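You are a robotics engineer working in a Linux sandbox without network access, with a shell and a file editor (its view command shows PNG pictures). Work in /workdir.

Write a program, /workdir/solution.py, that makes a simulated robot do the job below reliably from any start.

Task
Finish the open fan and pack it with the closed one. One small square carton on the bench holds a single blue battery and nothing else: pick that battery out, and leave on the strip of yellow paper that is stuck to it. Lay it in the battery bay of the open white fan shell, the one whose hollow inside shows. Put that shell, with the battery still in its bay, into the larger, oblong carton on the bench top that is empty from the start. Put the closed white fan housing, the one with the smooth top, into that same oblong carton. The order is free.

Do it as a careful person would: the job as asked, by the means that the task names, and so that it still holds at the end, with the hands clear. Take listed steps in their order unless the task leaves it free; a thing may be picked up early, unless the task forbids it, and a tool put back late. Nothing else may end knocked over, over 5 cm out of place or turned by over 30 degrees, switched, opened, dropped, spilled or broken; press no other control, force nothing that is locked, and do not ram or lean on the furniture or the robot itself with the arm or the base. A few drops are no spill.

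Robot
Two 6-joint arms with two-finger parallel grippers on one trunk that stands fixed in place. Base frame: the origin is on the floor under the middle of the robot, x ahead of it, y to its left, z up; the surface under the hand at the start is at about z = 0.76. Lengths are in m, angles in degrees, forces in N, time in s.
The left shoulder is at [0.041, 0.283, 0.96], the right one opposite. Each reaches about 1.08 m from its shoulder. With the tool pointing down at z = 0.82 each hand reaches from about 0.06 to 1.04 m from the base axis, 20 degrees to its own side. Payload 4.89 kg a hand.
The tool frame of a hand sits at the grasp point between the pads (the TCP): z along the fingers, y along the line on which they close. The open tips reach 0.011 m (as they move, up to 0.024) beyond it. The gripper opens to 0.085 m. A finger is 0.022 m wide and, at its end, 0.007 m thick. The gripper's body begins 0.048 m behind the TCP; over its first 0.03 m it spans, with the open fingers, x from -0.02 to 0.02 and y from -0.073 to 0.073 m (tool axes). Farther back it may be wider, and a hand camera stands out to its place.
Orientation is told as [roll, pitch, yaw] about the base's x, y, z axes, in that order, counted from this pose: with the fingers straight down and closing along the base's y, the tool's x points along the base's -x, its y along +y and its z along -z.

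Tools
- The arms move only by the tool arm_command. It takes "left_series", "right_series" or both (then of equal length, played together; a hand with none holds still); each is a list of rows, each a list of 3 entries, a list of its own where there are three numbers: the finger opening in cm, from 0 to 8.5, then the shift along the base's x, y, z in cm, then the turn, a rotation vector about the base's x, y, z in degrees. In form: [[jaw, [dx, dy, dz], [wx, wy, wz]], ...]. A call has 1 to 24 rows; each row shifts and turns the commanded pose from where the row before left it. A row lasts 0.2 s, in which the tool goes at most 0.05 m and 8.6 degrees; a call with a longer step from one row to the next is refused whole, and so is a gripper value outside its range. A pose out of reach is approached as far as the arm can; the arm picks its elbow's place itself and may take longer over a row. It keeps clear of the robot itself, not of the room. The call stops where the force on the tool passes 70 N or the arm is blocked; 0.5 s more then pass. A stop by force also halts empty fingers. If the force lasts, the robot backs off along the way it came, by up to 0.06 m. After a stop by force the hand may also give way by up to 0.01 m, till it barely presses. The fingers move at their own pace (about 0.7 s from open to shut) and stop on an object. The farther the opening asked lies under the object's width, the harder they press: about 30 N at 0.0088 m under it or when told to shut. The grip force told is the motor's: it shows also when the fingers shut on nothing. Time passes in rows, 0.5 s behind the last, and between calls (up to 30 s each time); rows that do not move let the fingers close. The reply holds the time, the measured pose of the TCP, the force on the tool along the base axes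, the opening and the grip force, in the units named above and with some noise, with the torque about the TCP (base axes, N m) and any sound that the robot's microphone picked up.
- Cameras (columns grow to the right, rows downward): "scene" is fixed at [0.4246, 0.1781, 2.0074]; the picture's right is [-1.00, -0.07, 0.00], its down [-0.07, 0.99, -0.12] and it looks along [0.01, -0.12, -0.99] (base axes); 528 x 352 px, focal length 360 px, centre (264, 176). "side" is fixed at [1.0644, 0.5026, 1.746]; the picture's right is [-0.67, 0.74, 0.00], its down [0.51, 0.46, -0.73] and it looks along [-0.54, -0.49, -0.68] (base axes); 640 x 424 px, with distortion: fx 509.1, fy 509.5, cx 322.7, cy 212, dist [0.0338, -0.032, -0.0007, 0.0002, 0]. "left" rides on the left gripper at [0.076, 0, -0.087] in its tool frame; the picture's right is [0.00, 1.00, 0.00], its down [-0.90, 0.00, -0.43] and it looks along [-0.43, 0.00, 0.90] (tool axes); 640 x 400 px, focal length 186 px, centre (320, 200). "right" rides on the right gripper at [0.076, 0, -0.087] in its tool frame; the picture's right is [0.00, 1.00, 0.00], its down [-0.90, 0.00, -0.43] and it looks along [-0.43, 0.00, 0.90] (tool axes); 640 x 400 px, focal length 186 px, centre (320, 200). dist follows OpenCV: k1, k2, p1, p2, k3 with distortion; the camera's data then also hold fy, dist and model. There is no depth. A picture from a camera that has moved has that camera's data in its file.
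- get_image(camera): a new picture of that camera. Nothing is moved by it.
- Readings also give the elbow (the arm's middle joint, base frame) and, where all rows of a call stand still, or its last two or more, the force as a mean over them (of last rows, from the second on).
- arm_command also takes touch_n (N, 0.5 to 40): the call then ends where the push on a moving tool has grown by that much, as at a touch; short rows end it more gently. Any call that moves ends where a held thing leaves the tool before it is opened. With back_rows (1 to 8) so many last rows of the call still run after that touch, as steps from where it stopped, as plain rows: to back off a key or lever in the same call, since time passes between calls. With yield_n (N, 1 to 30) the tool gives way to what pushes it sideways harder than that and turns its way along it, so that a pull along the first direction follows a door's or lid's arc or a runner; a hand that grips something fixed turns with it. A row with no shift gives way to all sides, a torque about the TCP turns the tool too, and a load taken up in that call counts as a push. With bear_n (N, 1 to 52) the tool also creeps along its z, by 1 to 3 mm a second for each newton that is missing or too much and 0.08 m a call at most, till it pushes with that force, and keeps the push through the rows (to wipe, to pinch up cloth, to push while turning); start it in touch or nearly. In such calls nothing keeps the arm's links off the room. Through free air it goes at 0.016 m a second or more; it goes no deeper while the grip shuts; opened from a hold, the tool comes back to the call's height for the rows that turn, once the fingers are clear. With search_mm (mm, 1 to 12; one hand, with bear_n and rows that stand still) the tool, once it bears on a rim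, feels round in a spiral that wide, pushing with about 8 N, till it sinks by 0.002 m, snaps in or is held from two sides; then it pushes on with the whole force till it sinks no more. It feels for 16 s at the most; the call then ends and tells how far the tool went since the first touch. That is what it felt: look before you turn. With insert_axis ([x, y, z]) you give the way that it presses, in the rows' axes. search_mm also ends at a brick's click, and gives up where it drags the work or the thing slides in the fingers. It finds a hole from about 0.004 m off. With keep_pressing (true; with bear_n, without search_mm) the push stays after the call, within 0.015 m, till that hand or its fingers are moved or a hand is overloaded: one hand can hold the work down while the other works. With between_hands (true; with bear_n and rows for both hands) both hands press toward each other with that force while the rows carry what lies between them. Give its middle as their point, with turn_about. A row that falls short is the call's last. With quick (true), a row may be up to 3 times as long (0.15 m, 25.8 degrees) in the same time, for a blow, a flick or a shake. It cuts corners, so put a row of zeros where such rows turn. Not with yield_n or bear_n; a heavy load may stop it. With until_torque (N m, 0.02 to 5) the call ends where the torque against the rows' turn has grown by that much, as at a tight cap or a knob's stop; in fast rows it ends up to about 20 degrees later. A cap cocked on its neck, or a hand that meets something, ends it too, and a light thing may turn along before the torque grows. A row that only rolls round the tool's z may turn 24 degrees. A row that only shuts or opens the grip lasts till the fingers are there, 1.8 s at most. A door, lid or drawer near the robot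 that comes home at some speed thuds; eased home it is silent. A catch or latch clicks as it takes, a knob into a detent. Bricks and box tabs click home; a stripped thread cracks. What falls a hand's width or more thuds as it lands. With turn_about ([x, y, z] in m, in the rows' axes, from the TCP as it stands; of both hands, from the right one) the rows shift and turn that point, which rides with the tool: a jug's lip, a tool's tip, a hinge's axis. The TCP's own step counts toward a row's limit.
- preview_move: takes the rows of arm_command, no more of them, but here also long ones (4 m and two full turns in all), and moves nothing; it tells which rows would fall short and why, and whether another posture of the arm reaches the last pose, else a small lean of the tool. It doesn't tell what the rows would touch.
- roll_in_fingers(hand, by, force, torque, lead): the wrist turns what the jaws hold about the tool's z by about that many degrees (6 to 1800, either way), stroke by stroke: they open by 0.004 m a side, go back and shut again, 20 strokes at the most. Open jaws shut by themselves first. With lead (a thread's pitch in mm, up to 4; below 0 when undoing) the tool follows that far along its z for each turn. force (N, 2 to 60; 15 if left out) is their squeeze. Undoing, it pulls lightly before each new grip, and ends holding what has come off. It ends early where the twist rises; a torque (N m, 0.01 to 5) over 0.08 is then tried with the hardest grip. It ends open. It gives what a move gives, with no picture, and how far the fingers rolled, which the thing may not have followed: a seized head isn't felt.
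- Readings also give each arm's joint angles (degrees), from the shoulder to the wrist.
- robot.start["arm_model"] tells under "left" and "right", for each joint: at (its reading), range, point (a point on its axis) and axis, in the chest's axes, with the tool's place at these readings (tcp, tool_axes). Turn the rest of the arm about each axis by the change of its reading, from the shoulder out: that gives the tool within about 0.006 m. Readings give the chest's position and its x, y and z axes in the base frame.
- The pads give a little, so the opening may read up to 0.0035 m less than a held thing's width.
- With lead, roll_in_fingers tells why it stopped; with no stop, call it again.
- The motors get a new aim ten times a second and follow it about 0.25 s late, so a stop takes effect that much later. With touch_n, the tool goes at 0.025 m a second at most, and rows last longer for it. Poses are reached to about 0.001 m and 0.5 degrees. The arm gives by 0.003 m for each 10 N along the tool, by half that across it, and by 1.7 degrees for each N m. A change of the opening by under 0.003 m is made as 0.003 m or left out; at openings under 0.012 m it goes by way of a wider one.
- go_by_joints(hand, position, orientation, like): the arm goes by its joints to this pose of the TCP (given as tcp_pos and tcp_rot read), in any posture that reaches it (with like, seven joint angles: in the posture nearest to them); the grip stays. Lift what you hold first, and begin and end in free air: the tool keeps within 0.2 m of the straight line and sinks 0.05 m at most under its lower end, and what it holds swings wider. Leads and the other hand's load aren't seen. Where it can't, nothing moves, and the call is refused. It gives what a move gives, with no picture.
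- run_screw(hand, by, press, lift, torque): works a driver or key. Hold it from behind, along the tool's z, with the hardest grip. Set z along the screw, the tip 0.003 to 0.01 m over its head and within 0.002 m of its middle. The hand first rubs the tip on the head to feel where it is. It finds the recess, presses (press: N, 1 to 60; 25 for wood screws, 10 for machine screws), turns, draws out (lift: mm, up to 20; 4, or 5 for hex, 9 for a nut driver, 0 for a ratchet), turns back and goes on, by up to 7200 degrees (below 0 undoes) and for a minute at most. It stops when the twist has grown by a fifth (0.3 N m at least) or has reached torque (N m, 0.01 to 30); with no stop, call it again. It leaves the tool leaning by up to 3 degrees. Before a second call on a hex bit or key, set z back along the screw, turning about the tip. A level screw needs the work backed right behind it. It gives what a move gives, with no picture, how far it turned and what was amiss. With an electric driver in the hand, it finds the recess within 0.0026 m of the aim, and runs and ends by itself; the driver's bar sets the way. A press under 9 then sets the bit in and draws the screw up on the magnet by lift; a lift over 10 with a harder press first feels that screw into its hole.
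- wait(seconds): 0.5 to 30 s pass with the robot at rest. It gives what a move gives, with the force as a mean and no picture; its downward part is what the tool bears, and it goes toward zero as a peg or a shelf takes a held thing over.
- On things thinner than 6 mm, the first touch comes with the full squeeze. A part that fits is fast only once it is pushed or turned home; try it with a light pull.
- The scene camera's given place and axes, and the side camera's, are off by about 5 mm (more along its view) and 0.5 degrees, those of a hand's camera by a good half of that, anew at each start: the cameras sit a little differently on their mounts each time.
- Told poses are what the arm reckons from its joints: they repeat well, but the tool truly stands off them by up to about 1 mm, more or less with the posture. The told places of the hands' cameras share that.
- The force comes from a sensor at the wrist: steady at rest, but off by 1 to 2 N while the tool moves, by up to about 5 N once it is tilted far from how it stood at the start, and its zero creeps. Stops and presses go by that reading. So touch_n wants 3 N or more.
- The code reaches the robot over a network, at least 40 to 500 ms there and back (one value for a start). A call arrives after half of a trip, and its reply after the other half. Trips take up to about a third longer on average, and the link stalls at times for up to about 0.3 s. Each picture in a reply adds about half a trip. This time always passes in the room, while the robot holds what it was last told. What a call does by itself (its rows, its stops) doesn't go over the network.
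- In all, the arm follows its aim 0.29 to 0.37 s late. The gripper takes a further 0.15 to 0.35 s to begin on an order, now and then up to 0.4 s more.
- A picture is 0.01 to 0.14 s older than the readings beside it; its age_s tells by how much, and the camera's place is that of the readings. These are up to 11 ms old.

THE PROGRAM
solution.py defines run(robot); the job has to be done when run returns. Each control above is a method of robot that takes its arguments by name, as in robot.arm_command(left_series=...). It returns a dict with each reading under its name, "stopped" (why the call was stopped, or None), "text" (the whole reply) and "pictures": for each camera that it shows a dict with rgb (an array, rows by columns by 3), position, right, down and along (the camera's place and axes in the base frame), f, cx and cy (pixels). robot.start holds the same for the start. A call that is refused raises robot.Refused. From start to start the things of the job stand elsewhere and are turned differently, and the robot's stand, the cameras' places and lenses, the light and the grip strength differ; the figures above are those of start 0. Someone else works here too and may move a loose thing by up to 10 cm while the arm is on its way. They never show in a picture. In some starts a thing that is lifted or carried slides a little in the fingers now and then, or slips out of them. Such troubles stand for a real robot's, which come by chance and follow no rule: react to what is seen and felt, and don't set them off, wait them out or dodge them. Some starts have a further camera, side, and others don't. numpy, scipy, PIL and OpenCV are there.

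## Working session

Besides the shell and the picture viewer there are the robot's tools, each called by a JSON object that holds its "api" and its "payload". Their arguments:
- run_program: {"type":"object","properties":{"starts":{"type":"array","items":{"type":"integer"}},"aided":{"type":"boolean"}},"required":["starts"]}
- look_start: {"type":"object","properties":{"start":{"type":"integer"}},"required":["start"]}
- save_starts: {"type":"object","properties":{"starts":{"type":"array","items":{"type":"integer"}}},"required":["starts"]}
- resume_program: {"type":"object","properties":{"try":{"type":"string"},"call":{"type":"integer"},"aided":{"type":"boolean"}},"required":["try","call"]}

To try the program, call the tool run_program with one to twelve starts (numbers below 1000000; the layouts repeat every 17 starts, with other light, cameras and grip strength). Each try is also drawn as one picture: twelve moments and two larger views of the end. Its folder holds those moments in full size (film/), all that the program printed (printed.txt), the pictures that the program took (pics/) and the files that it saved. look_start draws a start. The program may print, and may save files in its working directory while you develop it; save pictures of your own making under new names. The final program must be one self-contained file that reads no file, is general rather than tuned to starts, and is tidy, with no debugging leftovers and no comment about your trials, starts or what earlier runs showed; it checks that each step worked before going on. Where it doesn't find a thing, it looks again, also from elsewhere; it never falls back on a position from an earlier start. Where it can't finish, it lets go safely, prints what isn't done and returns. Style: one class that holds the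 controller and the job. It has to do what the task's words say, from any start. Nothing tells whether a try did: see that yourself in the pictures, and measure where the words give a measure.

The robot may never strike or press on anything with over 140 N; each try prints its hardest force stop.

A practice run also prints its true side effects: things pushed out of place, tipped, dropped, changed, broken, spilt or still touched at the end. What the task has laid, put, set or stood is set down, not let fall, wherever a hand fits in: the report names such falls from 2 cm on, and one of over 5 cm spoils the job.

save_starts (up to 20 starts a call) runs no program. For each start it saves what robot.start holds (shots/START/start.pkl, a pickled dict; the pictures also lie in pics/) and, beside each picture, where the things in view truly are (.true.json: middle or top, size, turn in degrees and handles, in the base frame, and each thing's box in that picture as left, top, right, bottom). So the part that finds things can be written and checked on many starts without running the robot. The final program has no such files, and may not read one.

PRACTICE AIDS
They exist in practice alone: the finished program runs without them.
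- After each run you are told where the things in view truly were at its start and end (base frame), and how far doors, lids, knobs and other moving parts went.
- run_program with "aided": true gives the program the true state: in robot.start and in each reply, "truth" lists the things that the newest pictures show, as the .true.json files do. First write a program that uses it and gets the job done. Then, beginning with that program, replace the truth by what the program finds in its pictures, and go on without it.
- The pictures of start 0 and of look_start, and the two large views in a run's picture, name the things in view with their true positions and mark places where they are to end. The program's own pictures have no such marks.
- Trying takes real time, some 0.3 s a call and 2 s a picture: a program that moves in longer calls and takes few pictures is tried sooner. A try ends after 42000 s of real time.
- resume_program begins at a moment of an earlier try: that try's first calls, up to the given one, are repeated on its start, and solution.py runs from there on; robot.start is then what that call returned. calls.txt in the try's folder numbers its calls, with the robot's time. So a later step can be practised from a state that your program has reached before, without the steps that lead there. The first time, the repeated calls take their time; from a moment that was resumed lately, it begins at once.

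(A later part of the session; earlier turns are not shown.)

{"api": "run_program", "payload": {"starts": [200,201,202,203,204,205]}}

```text
start 200: the program ran to its end; ended at 194 s after 97 calls; force stops 0; side effects: none; picture: runs/026_start200/film.png
truly, at the start (base frame, m): taped coiled-lead battery middle [0.351, -0.24, 0.774], turned 0.0 degrees; battery bay top [0.37, -0.01, 0.762], turned 0.0 degrees; fan shell middle [0.377, -0.016, 0.773], turned 0.0 degrees; torn carton middle [0.444, 0.338, 0.797], turned -36.0 degrees; closed fan housing middle [0.771, -0.34, 0.771], turned 98.0 degrees; fan wheel middle [0.755, -0.272, 0.77], turned to 0.0 degrees (shut 0.0, open 360.0); battery lead middle [0.534, -0.537, 0.762]; battery lead middle [0.539, -0.269, 0.763]; fan wheel middle [0.447, -0.01, 0.772], turned to 0.0 degrees (shut 0.0, open 360.0); battery middle [0.441, -0.543, 0.769], turned -5.0 degrees; battery middle [0.444, -0.572, 0.769], turned 6.0 degrees; battery lead middle [0.495, -0.633, 0.762]; release sheet middle [0.39, -0.503, 0.76], its own corners [[0.342, -0.4, 0.76], [0.301, -0.575, 0.761], [0.438, -0.606, 0.762], [0.478, -0.431, 0.76]], 100% lying open
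truly, at the end (base frame, m): taped coiled-lead battery middle [0.454, 0.375, 0.776], turned -6.0 degrees; battery bay top [0.456, 0.375, 0.766], turned -6.0 degrees; fan shell middle [0.462, 0.369, 0.777], turned -6.0 degrees; torn carton middle [0.444, 0.338, 0.797], turned -36.0 degrees; closed fan housing middle [0.418, 0.307, 0.777], turned 174.0 degrees
truly, parts that move: fan wheel turns from 0 (shut) to 360 (open) degrees: 0 at the start, 0 to 0 on the way, 0 at the end; fan wheel turns from 0 (shut) to 360 (open) degrees: 0 at the start, 0 to 0 on the way, -0 at the end; fan wheel turns from 0 (shut) to 360 (open) degrees: 0 at the start, -0.1 to 0.3 on the way, -0 at the end; fan wheel turns from 0 (shut) to 360 (open) degrees: 0.3 at the start, 0.3 to 0.3 on the way, 0.3 at the end; fan wheel turns from 0 (shut) to 360 (open) degrees: -0.1 at the start, -0.1 to -0.1 on the way, -0.1 at the end; fan wheel turns from 0 (shut) to 360 (open) degrees: -0 at the start, -0 to -0 on the way, -0 at the end; fan wheel turns from 0 (shut) to 360 (open) degrees: -0 at the start, -0 to -0 on the way, -0 at the end; fan wheel turns from 0 (shut) to 360 (open) degrees: -0 at the start, -0 to -0 on the way, -0 at the end
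Setback: the housing isn't where it was.
Done: the fan is finished and packed.

start 201: the program ran to its end; ended at 198 s after 89 calls; force stops 0; side effects: none; picture: runs/026_start201/film.png
truly, at the start (base frame, m): taped coiled-lead battery middle [0.401, -0.29, 0.774], turned 0.0 degrees; battery bay top [0.42, -0.06, 0.762], turned 0.0 degrees; fan shell middle [0.427, -0.066, 0.773], turned 0.0 degrees; torn carton middle [0.445, 0.172, 0.797], turned -30.0 degrees; closed fan housing middle [0.701, -0.513, 0.772], turned -76.0 degrees; fan wheel middle [0.497, -0.06, 0.772], turned to 0.0 degrees (shut 0.0, open 360.0); small carton middle [0.385, -0.255, 0.798], turned -88.0 degrees; release sheet middle [0.44, -0.553, 0.76], its own corners [[0.392, -0.45, 0.76], [0.351, -0.625, 0.761], [0.488, -0.656, 0.762], [0.528, -0.481, 0.76]], 100% lying open; battery middle [0.491, -0.593, 0.769], turned -5.0 degrees; battery lead middle [0.589, -0.319, 0.763]; battery middle [0.494, -0.622, 0.769], turned 6.0 degrees; battery middle [0.585, -0.17, 0.769], turned -96.0 degrees; battery lead middle [0.584, -0.587, 0.762]; battery lead middle [0.545, -0.683, 0.762]; release sheet middle [0.393, -0.712, 0.76], its own corners [[0.358, -0.597, 0.76], [0.299, -0.788, 0.76], [0.428, -0.827, 0.76], [0.487, -0.636, 0.76]], 100% lying open
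truly, at the end (base frame, m): taped coiled-lead battery middle [0.459, 0.211, 0.776], turned 1.0 degrees; battery bay top [0.459, 0.212, 0.766], turned 0.0 degrees; fan shell middle [0.466, 0.206, 0.777], turned 0.0 degrees; torn carton middle [0.445, 0.172, 0.797], turned -30.0 degrees; closed fan housing middle [0.428, 0.141, 0.777], turned 180.0 degrees
truly, parts that move: fan wheel turns from 0 (shut) to 360 (open) degrees: 0 at the start, -0.1 to 0.1 on the way, 0 at the end; fan wheel turns from 0 (shut) to 360 (open) degrees: 0 at the start, 0 to 0 on the way, 0 at the end; fan wheel turns from 0 (shut) to 360 (open) degrees: 0 at the start, 0 to 0 on the way, 0 at the end; fan wheel turns from 0 (shut) to 360 (open) degrees: -0.1 at the start, -0.1 to -0.1 on the way, -0.1 at the end; fan wheel turns from 0 (shut) to 360 (open) degrees: 0.8 at the start, 0.8 to 0.8 on the way, 0.8 at the end; fan wheel turns from 0 (shut) to 360 (open) degrees: 1.1 at the start, 1.1 to 1.1 on the way, 1.1 at the end; fan wheel turns from 0 (shut) to 360 (open) degrees: 1.1 at the start, 1.1 to 1.1 on the way, 1.1 at the end; fan wheel turns from 0 (shut) to 360 (open) degrees: 1.1 at the start, 1.1 to 1.1 on the way, 1.1 at the end
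Done: the fan is finished and packed.

start 202: the program ran to its end; ended at 171 s after 82 calls; force stops 0; side effects: none; picture: runs/026_start202/film.png
truly, at the start (base frame, m): taped coiled-lead battery middle [0.402, -0.24, 0.774], turned 0.0 degrees; battery bay top [0.421, -0.01, 0.762], turned 0.0 degrees; fan shell middle [0.428, -0.016, 0.773], turned 0.0 degrees; torn carton middle [0.356, 0.34, 0.797], turned -73.0 degrees; closed fan housing middle [0.828, -0.209, 0.771], turned -66.0 degrees; battery lead middle [0.589, -0.269, 0.763]; small carton middle [0.385, -0.205, 0.798], turned -88.0 degrees; battery middle [0.585, -0.12, 0.769], turned -96.0 degrees; release sheet middle [0.44, -0.503, 0.76], its own corners [[0.392, -0.4, 0.76], [0.352, -0.575, 0.761], [0.488, -0.606, 0.762], [0.528, -0.431, 0.76]], 100% lying open; battery middle [0.491, -0.543, 0.769], turned -5.0 degrees; battery lead middle [0.584, -0.537, 0.762]; battery middle [0.494, -0.572, 0.769], turned 6.0 degrees; fan wheel middle [0.497, -0.01, 0.772], turned to 0.0 degrees (shut 0.0, open 360.0); parts bin middle [0.539, 0.58, 0.793], turned -90.0 degrees; fan wheel middle [0.862, -0.27, 0.77], turned to 0.0 degrees (shut 0.0, open 360.0)
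truly, at the end (base frame, m): taped coiled-lead battery middle [0.388, 0.362, 0.776], turned -44.0 degrees; battery bay top [0.389, 0.362, 0.766], turned -43.0 degrees; fan shell middle [0.391, 0.353, 0.777], turned -43.0 degrees; torn carton middle [0.356, 0.34, 0.797], turned -73.0 degrees; closed fan housing middle [0.322, 0.327, 0.777], turned 137.0 degrees
truly, parts that move: fan wheel turns from 0 (shut) to 360 (open) degrees: 0 at the start, 0 to 0 on the way, 0 at the end; fan wheel turns from 0 (shut) to 360 (open) degrees: 0 at the start, 0 to 0 on the way, 0 at the end; fan wheel turns from 0 (shut) to 360 (open) degrees: 0 at the start, -0.1 to 0.8 on the way, -0.1 at the end; fan wheel turns from 0 (shut) to 360 (open) degrees: 0.7 at the start, 0.7 to 0.7 on the way, 0.7 at the end; fan wheel turns from 0 (shut) to 360 (open) degrees: -1 at the start, -1 to -1 on the way, -1 at the end; fan wheel turns from 0 (shut) to 360 (open) degrees: -1.8 at the start, -1.8 to -1.8 on the way, -1.8 at the end; fan wheel turns from 0 (shut) to 360 (open) degrees: -1.8 at the start, -1.8 to -1.8 on the way, -1.8 at the end; fan wheel turns from 0 (shut) to 360 (open) degrees: -1.8 at the start, -1.8 to -1.8 on the way, -1.8 at the end
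Done: the fan is finished and packed.

start 203: the program ran to its end; ended at 225 s after 109 calls; force stops 0; side effects: none; picture: runs/026_start203/film.png
truly, at the start (base frame, m): taped coiled-lead battery middle [0.451, -0.29, 0.774], turned 0.0 degrees; battery bay top [0.47, -0.06, 0.762], turned 0.0 degrees; fan shell middle [0.477, -0.066, 0.773], turned 0.0 degrees; torn carton middle [0.408, 0.185, 0.797], turned 146.0 degrees; closed fan housing middle [0.875, -0.213, 0.771], turned -81.0 degrees; battery lead middle [0.639, -0.319, 0.763]; battery middle [0.635, -0.17, 0.769], turned -96.0 degrees; fan wheel middle [0.891, -0.28, 0.77], turned to 0.0 degrees (shut 0.0, open 360.0); small carton middle [0.435, -0.255, 0.798], turned -88.0 degrees; battery lead middle [0.634, -0.587, 0.762]; battery middle [0.541, -0.593, 0.769], turned -5.0 degrees; release sheet middle [0.49, -0.553, 0.76], its own corners [[0.442, -0.45, 0.76], [0.401, -0.625, 0.761], [0.538, -0.656, 0.762], [0.578, -0.481, 0.76]], 100% lying open; battery middle [0.544, -0.622, 0.769], turned 6.0 degrees; fan wheel middle [0.547, -0.06, 0.772], turned to 0.0 degrees (shut 0.0, open 360.0); battery lead middle [0.595, -0.683, 0.762]
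truly, at the end (base frame, m): taped coiled-lead battery middle [0.418, 0.224, 0.776], turned -4.0 degrees; battery bay top [0.42, 0.224, 0.766], turned -5.0 degrees; fan shell middle [0.427, 0.218, 0.777], turned -5.0 degrees; torn carton middle [0.408, 0.185, 0.797], turned 146.0 degrees; closed fan housing middle [0.393, 0.148, 0.777], turned 11.0 degrees
truly, parts that move: fan wheel turns from 0 (shut) to 360 (open) degrees: 0 at the start, 0 to 0 on the way, 0 at the end; fan wheel turns from 0 (shut) to 360 (open) degrees: 0 at the start, 0 to 0 on the way, 0 at the end; fan wheel turns from 0 (shut) to 360 (open) degrees: 0 at the start, 0 to 0.1 on the way, 0.1 at the end; fan wheel turns from 0 (shut) to 360 (open) degrees: 2.3 at the start, 2.3 to 2.3 on the way, 2.3 at the end; fan wheel turns from 0 (shut) to 360 (open) degrees: 0.1 at the start, 0.1 to 0.1 on the way, 0.1 at the end; fan wheel turns from 0 (shut) to 360 (open) degrees: 5.7 at the start, 5.7 to 5.7 on the way, 5.7 at the end; fan wheel turns from 0 (shut) to 360 (open) degrees: -4.5 at the start, -4.5 to -4.5 on the way, -4.5 at the end; fan wheel turns from 0 (shut) to 360 (open) degrees: -4.5 at the start, -4.5 to -4.5 on the way, -4.5 at the end
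Setback: the housing slipped out of the fingers.
Setback: the housing slipped out of the fingers.
Done: the fan is finished and packed.

start 204: the program ran to its end; ended at 211 s after 91 calls; force stops 0; side effects: none; picture: runs/026_start204/film.png
truly, at the start (base frame, m): taped coiled-lead battery middle [0.402, -0.24, 0.774], turned 0.0 degrees; battery bay top [0.421, -0.01, 0.762], turned 0.0 degrees; fan shell middle [0.428, -0.016, 0.773], turned 0.0 degrees; torn carton middle [0.368, 0.321, 0.797], turned 114.0 degrees; closed fan housing middle [0.867, -0.276, 0.771], turned -73.0 degrees; battery lead middle [0.589, -0.269, 0.763]; small carton middle [0.385, -0.205, 0.798], turned -88.0 degrees; release sheet middle [0.44, -0.503, 0.76], its own corners [[0.392, -0.4, 0.76], [0.352, -0.575, 0.761], [0.488, -0.606, 0.762], [0.528, -0.431, 0.76]], 100% lying open; battery middle [0.491, -0.543, 0.769], turned -5.0 degrees; battery lead middle [0.584, -0.537, 0.762]; battery middle [0.585, -0.12, 0.769], turned -96.0 degrees; battery middle [0.494, -0.572, 0.769], turned 6.0 degrees; fan wheel middle [0.497, -0.01, 0.772], turned to 0.0 degrees (shut 0.0, open 360.0); battery lead middle [0.546, -0.633, 0.762]; fan wheel middle [0.893, -0.341, 0.77], turned to -0.0 degrees (shut 0.0, open 360.0)
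truly, at the end (base frame, m): taped coiled-lead battery middle [0.4, 0.347, 0.776], turned -36.0 degrees; battery bay top [0.398, 0.347, 0.766], turned -36.0 degrees; fan shell middle [0.401, 0.339, 0.777], turned -36.0 degrees; torn carton middle [0.368, 0.321, 0.797], turned 114.0 degrees; closed fan housing middle [0.335, 0.303, 0.777], turned 144.0 degrees
truly, parts that move: fan wheel turns from 0 (shut) to 360 (open) degrees: 0 at the start, 0 to 0 on the way, 0 at the end; fan wheel turns from 0 (shut) to 360 (open) degrees: -0 at the start, -0 to -0 on the way, -0 at the end; fan wheel turns from 0 (shut) to 360 (open) degrees: 0 at the start, 0 to 0.8 on the way, -0 at the end; fan wheel turns from 0 (shut) to 360 (open) degrees: -0.8 at the start, -0.8 to -0.8 on the way, -0.8 at the end; fan wheel turns from 0 (shut) to 360 (open) degrees: 0.8 at the start, 0.8 to 0.8 on the way, 0.8 at the end; fan wheel turns from 0 (shut) to 360 (open) degrees: -1.7 at the start, -1.7 to -1.7 on the way, -1.7 at the end; fan wheel turns from 0 (shut) to 360 (open) degrees: -1.7 at the start, -1.7 to -1.7 on the way, -1.7 at the end; fan wheel turns from 0 (shut) to 360 (open) degrees: -1.7 at the start, -1.7 to -1.7 on the way, -1.7 at the end
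Done: the fan is finished and packed.

start 205: the program ran to its end; ended at 185 s after 101 calls; force stops 0; side effects: none; picture: runs/026_start205/film.png
truly, at the start (base frame, m): taped coiled-lead battery middle [0.402, -0.24, 0.774], turned 0.0 degrees; battery bay top [0.421, -0.01, 0.762], turned 0.0 degrees; fan shell middle [0.428, -0.016, 0.773], turned 0.0 degrees; torn carton middle [0.486, 0.206, 0.797], turned -173.0 degrees; closed fan housing middle [0.688, -0.148, 0.772], turned 57.0 degrees; battery lead middle [0.589, -0.269, 0.763]; release sheet middle [0.44, -0.503, 0.76], its own corners [[0.392, -0.4, 0.76], [0.352, -0.575, 0.761], [0.488, -0.606, 0.762], [0.528, -0.431, 0.76]], 100% lying open; small carton middle [0.385, -0.205, 0.798], turned -88.0 degrees; battery middle [0.491, -0.543, 0.769], turned -5.0 degrees; battery lead middle [0.584, -0.537, 0.762]; battery middle [0.494, -0.572, 0.769], turned 6.0 degrees; battery middle [0.585, -0.12, 0.769], turned -96.0 degrees; battery lead middle [0.546, -0.633, 0.762]; fan wheel middle [0.721, -0.087, 0.771], turned to -0.0 degrees (shut 0.0, open 360.0); fan wheel middle [0.497, -0.01, 0.772], turned to 0.0 degrees (shut 0.0, open 360.0)
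truly, at the end (base frame, m): taped coiled-lead battery middle [0.417, 0.252, 0.776], turned 35.0 degrees; battery bay top [0.417, 0.25, 0.766], turned 36.0 degrees; fan shell middle [0.426, 0.25, 0.777], turned 36.0 degrees; torn carton middle [0.433, 0.212, 0.797], turned -173.0 degrees; closed fan housing middle [0.438, 0.176, 0.777], turned -143.0 degrees
truly, parts that move: fan wheel turns from 0 (shut) to 360 (open) degrees: -0 at the start, -0 to -0 on the way, -0 at the end; fan wheel turns from 0 (shut) to 360 (open) degrees: 0 at the start, 0 to 0 on the way, -0 at the end; fan wheel turns from 0 (shut) to 360 (open) degrees: 0 at the start, 0 to 0.6 on the way, -0 at the end; fan wheel turns from 0 (shut) to 360 (open) degrees: 0.5 at the start, 0.3 to 0.5 on the way, 0.3 at the end; fan wheel turns from 0 (shut) to 360 (open) degrees: 0.3 at the start, 0.3 to 0.3 on the way, 0.3 at the end; fan wheel turns from 0 (shut) to 360 (open) degrees: -0.7 at the start, -0.7 to -0.7 on the way, -0.7 at the end; fan wheel turns from 0 (shut) to 360 (open) degrees: 0.6 at the start, 0.6 to 0.6 on the way, 0.6 at the end; fan wheel turns from 0 (shut) to 360 (open) degrees: -1.4 at the start, -1.4 to -1.4 on the way, -1.4 at the end
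Setback: the shell slipped out of the fingers.
Done: the fan is finished and packed.
```

View /workdir/runs/026_start203/film.png

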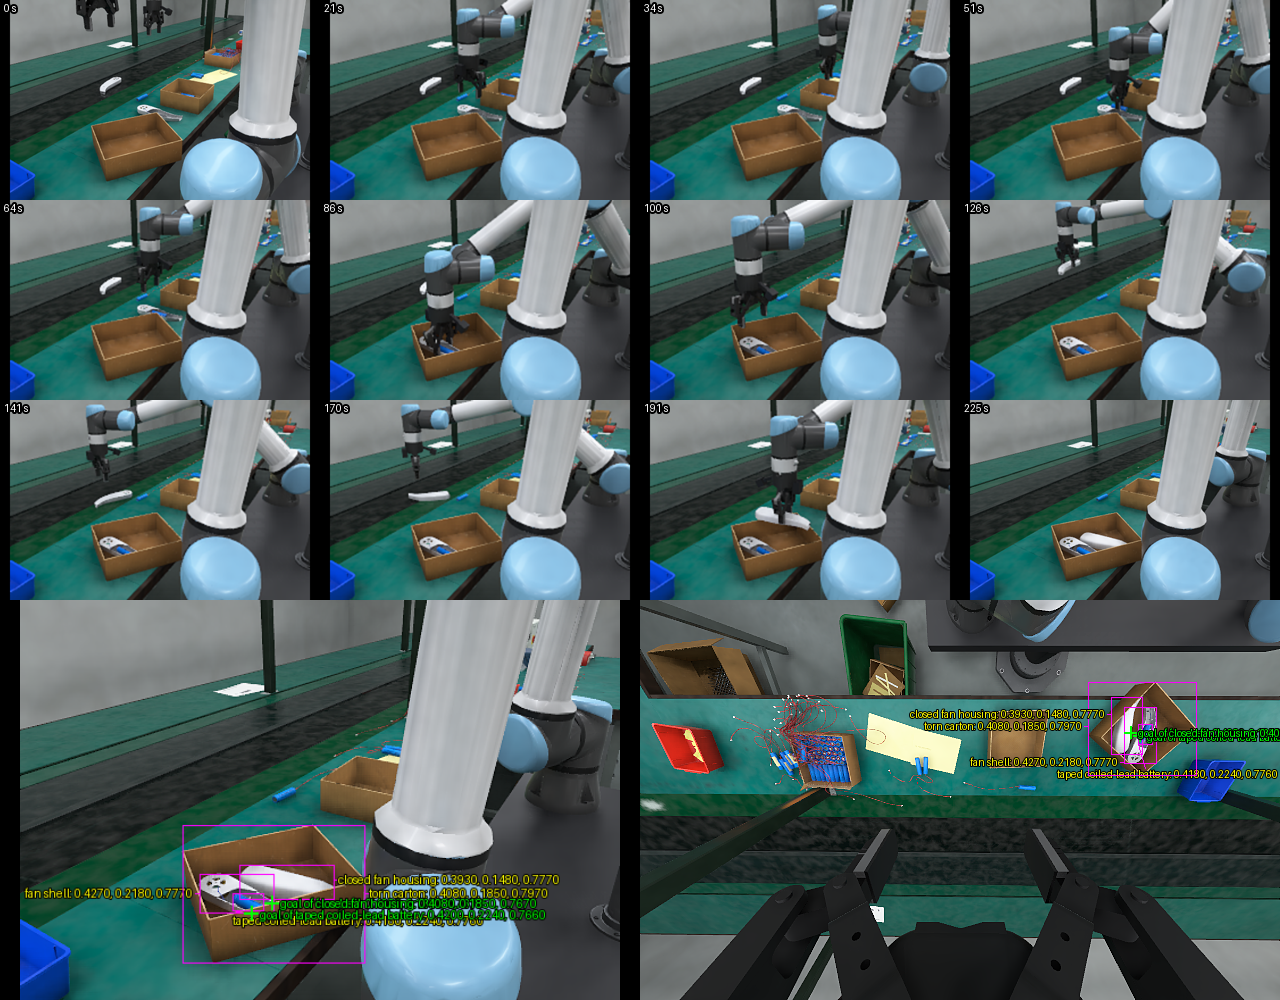

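View /workdir/runs/026_start205/film.png

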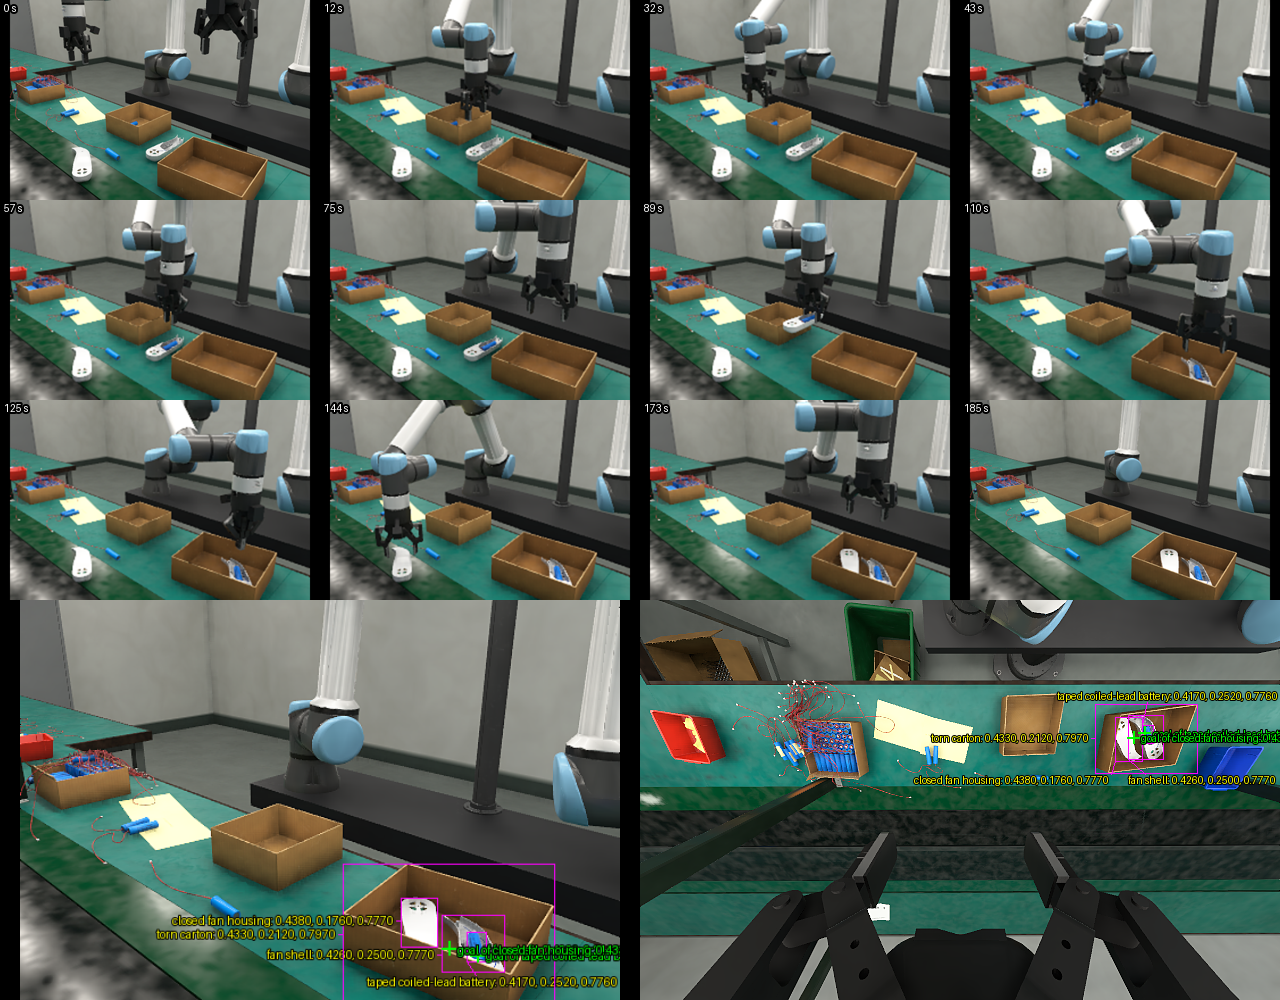

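```bash
cd /workdir; cp solution.py dev/solution_v026.py; ls runs/026_start203 runs/026_start203/pics; cut -c1-170 runs/026_start203/calls.txt | tail -48
```

```text
runs/026_start203:
calls.txt
film
film.png
pics
printed.txt
solution.py

runs/026_start203/pics:
000_left.json
000_left.png
000_right.json
000_right.png
000_scene.json
000_scene.png
000_side.json
000_side.png
004_right.json
004_right.png
007_right.json
007_right.png
009_right.json
009_right.png
012_right.json
012_right.png
014_right.json
014_right.png
017_right.json
017_right.png
019_right.json
019_right.png
021_right.json
021_right.png
031_right.json
031_right.png
034_right.json
034_right.png
042_right.json
042_right.png
045_right.json
045_right.png
049_right.json
049_right.png
055_right.json
055_right.png
065_right.json
065_right.png
068_right.json
068_right.png
070_right.json
070_right.png
076_right.json
076_right.png
084_right.json
084_right.png
086_right.json
086_right.png
088_right.json
088_right.png
091_right.json
091_right.png
094_right.json
094_right.png
101_right.json
101_right.png
103_right.json
103_right.png
105_right.json
105_right.png
108_right.json
108_right.png
111_right.json
111_right.png
119_right.json
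119_right.png
129_right.json
129_right.png
132_right.json
132_right.png
134_right.json
134_right.png
62 125.9 s arm_command
63 129.4 s arm_command
64 132.6 s arm_command
65 132.7 s get_image
66 136.0 s arm_command
67 136.1 s get_image
68 139.2 s arm_command
69 139.3 s get_image
70 141.3 s arm_command
71 141.4 s get_image
72 145.4 s arm_command
73 148.8 s arm_command
74 148.9 s get_image
75 150.9 s arm_command
76 153.1 s arm_command
77 155.3 s arm_command
78 158.8 s arm_command
79 159.0 s get_image
80 162.4 s arm_command
81 162.5 s get_image
82 166.2 s arm_command
83 166.3 s get_image
84 169.6 s arm_command
85 169.7 s get_image
86 173.0 s arm_command
87 176.5 s arm_command
88 176.6 s get_image
89 178.7 s arm_command
90 180.6 s arm_command
91 182.8 s arm_command
92 186.9 s arm_command
93 191.3 s arm_command
94 191.4 s get_image
95 193.5 s arm_command
96 197.9 s arm_command
97 200.8 s arm_command
98 202.7 s arm_command
99 204.1 s arm_command
100 205.7 s arm_command
101 209.1 s arm_command
102 212.4 s arm_command
103 212.6 s get_image
104 215.8 s arm_command
105 216.0 s get_image
106 217.5 s arm_command
107 217.6 s get_image
108 219.3 s arm_command
109 224.9 s arm_command
```

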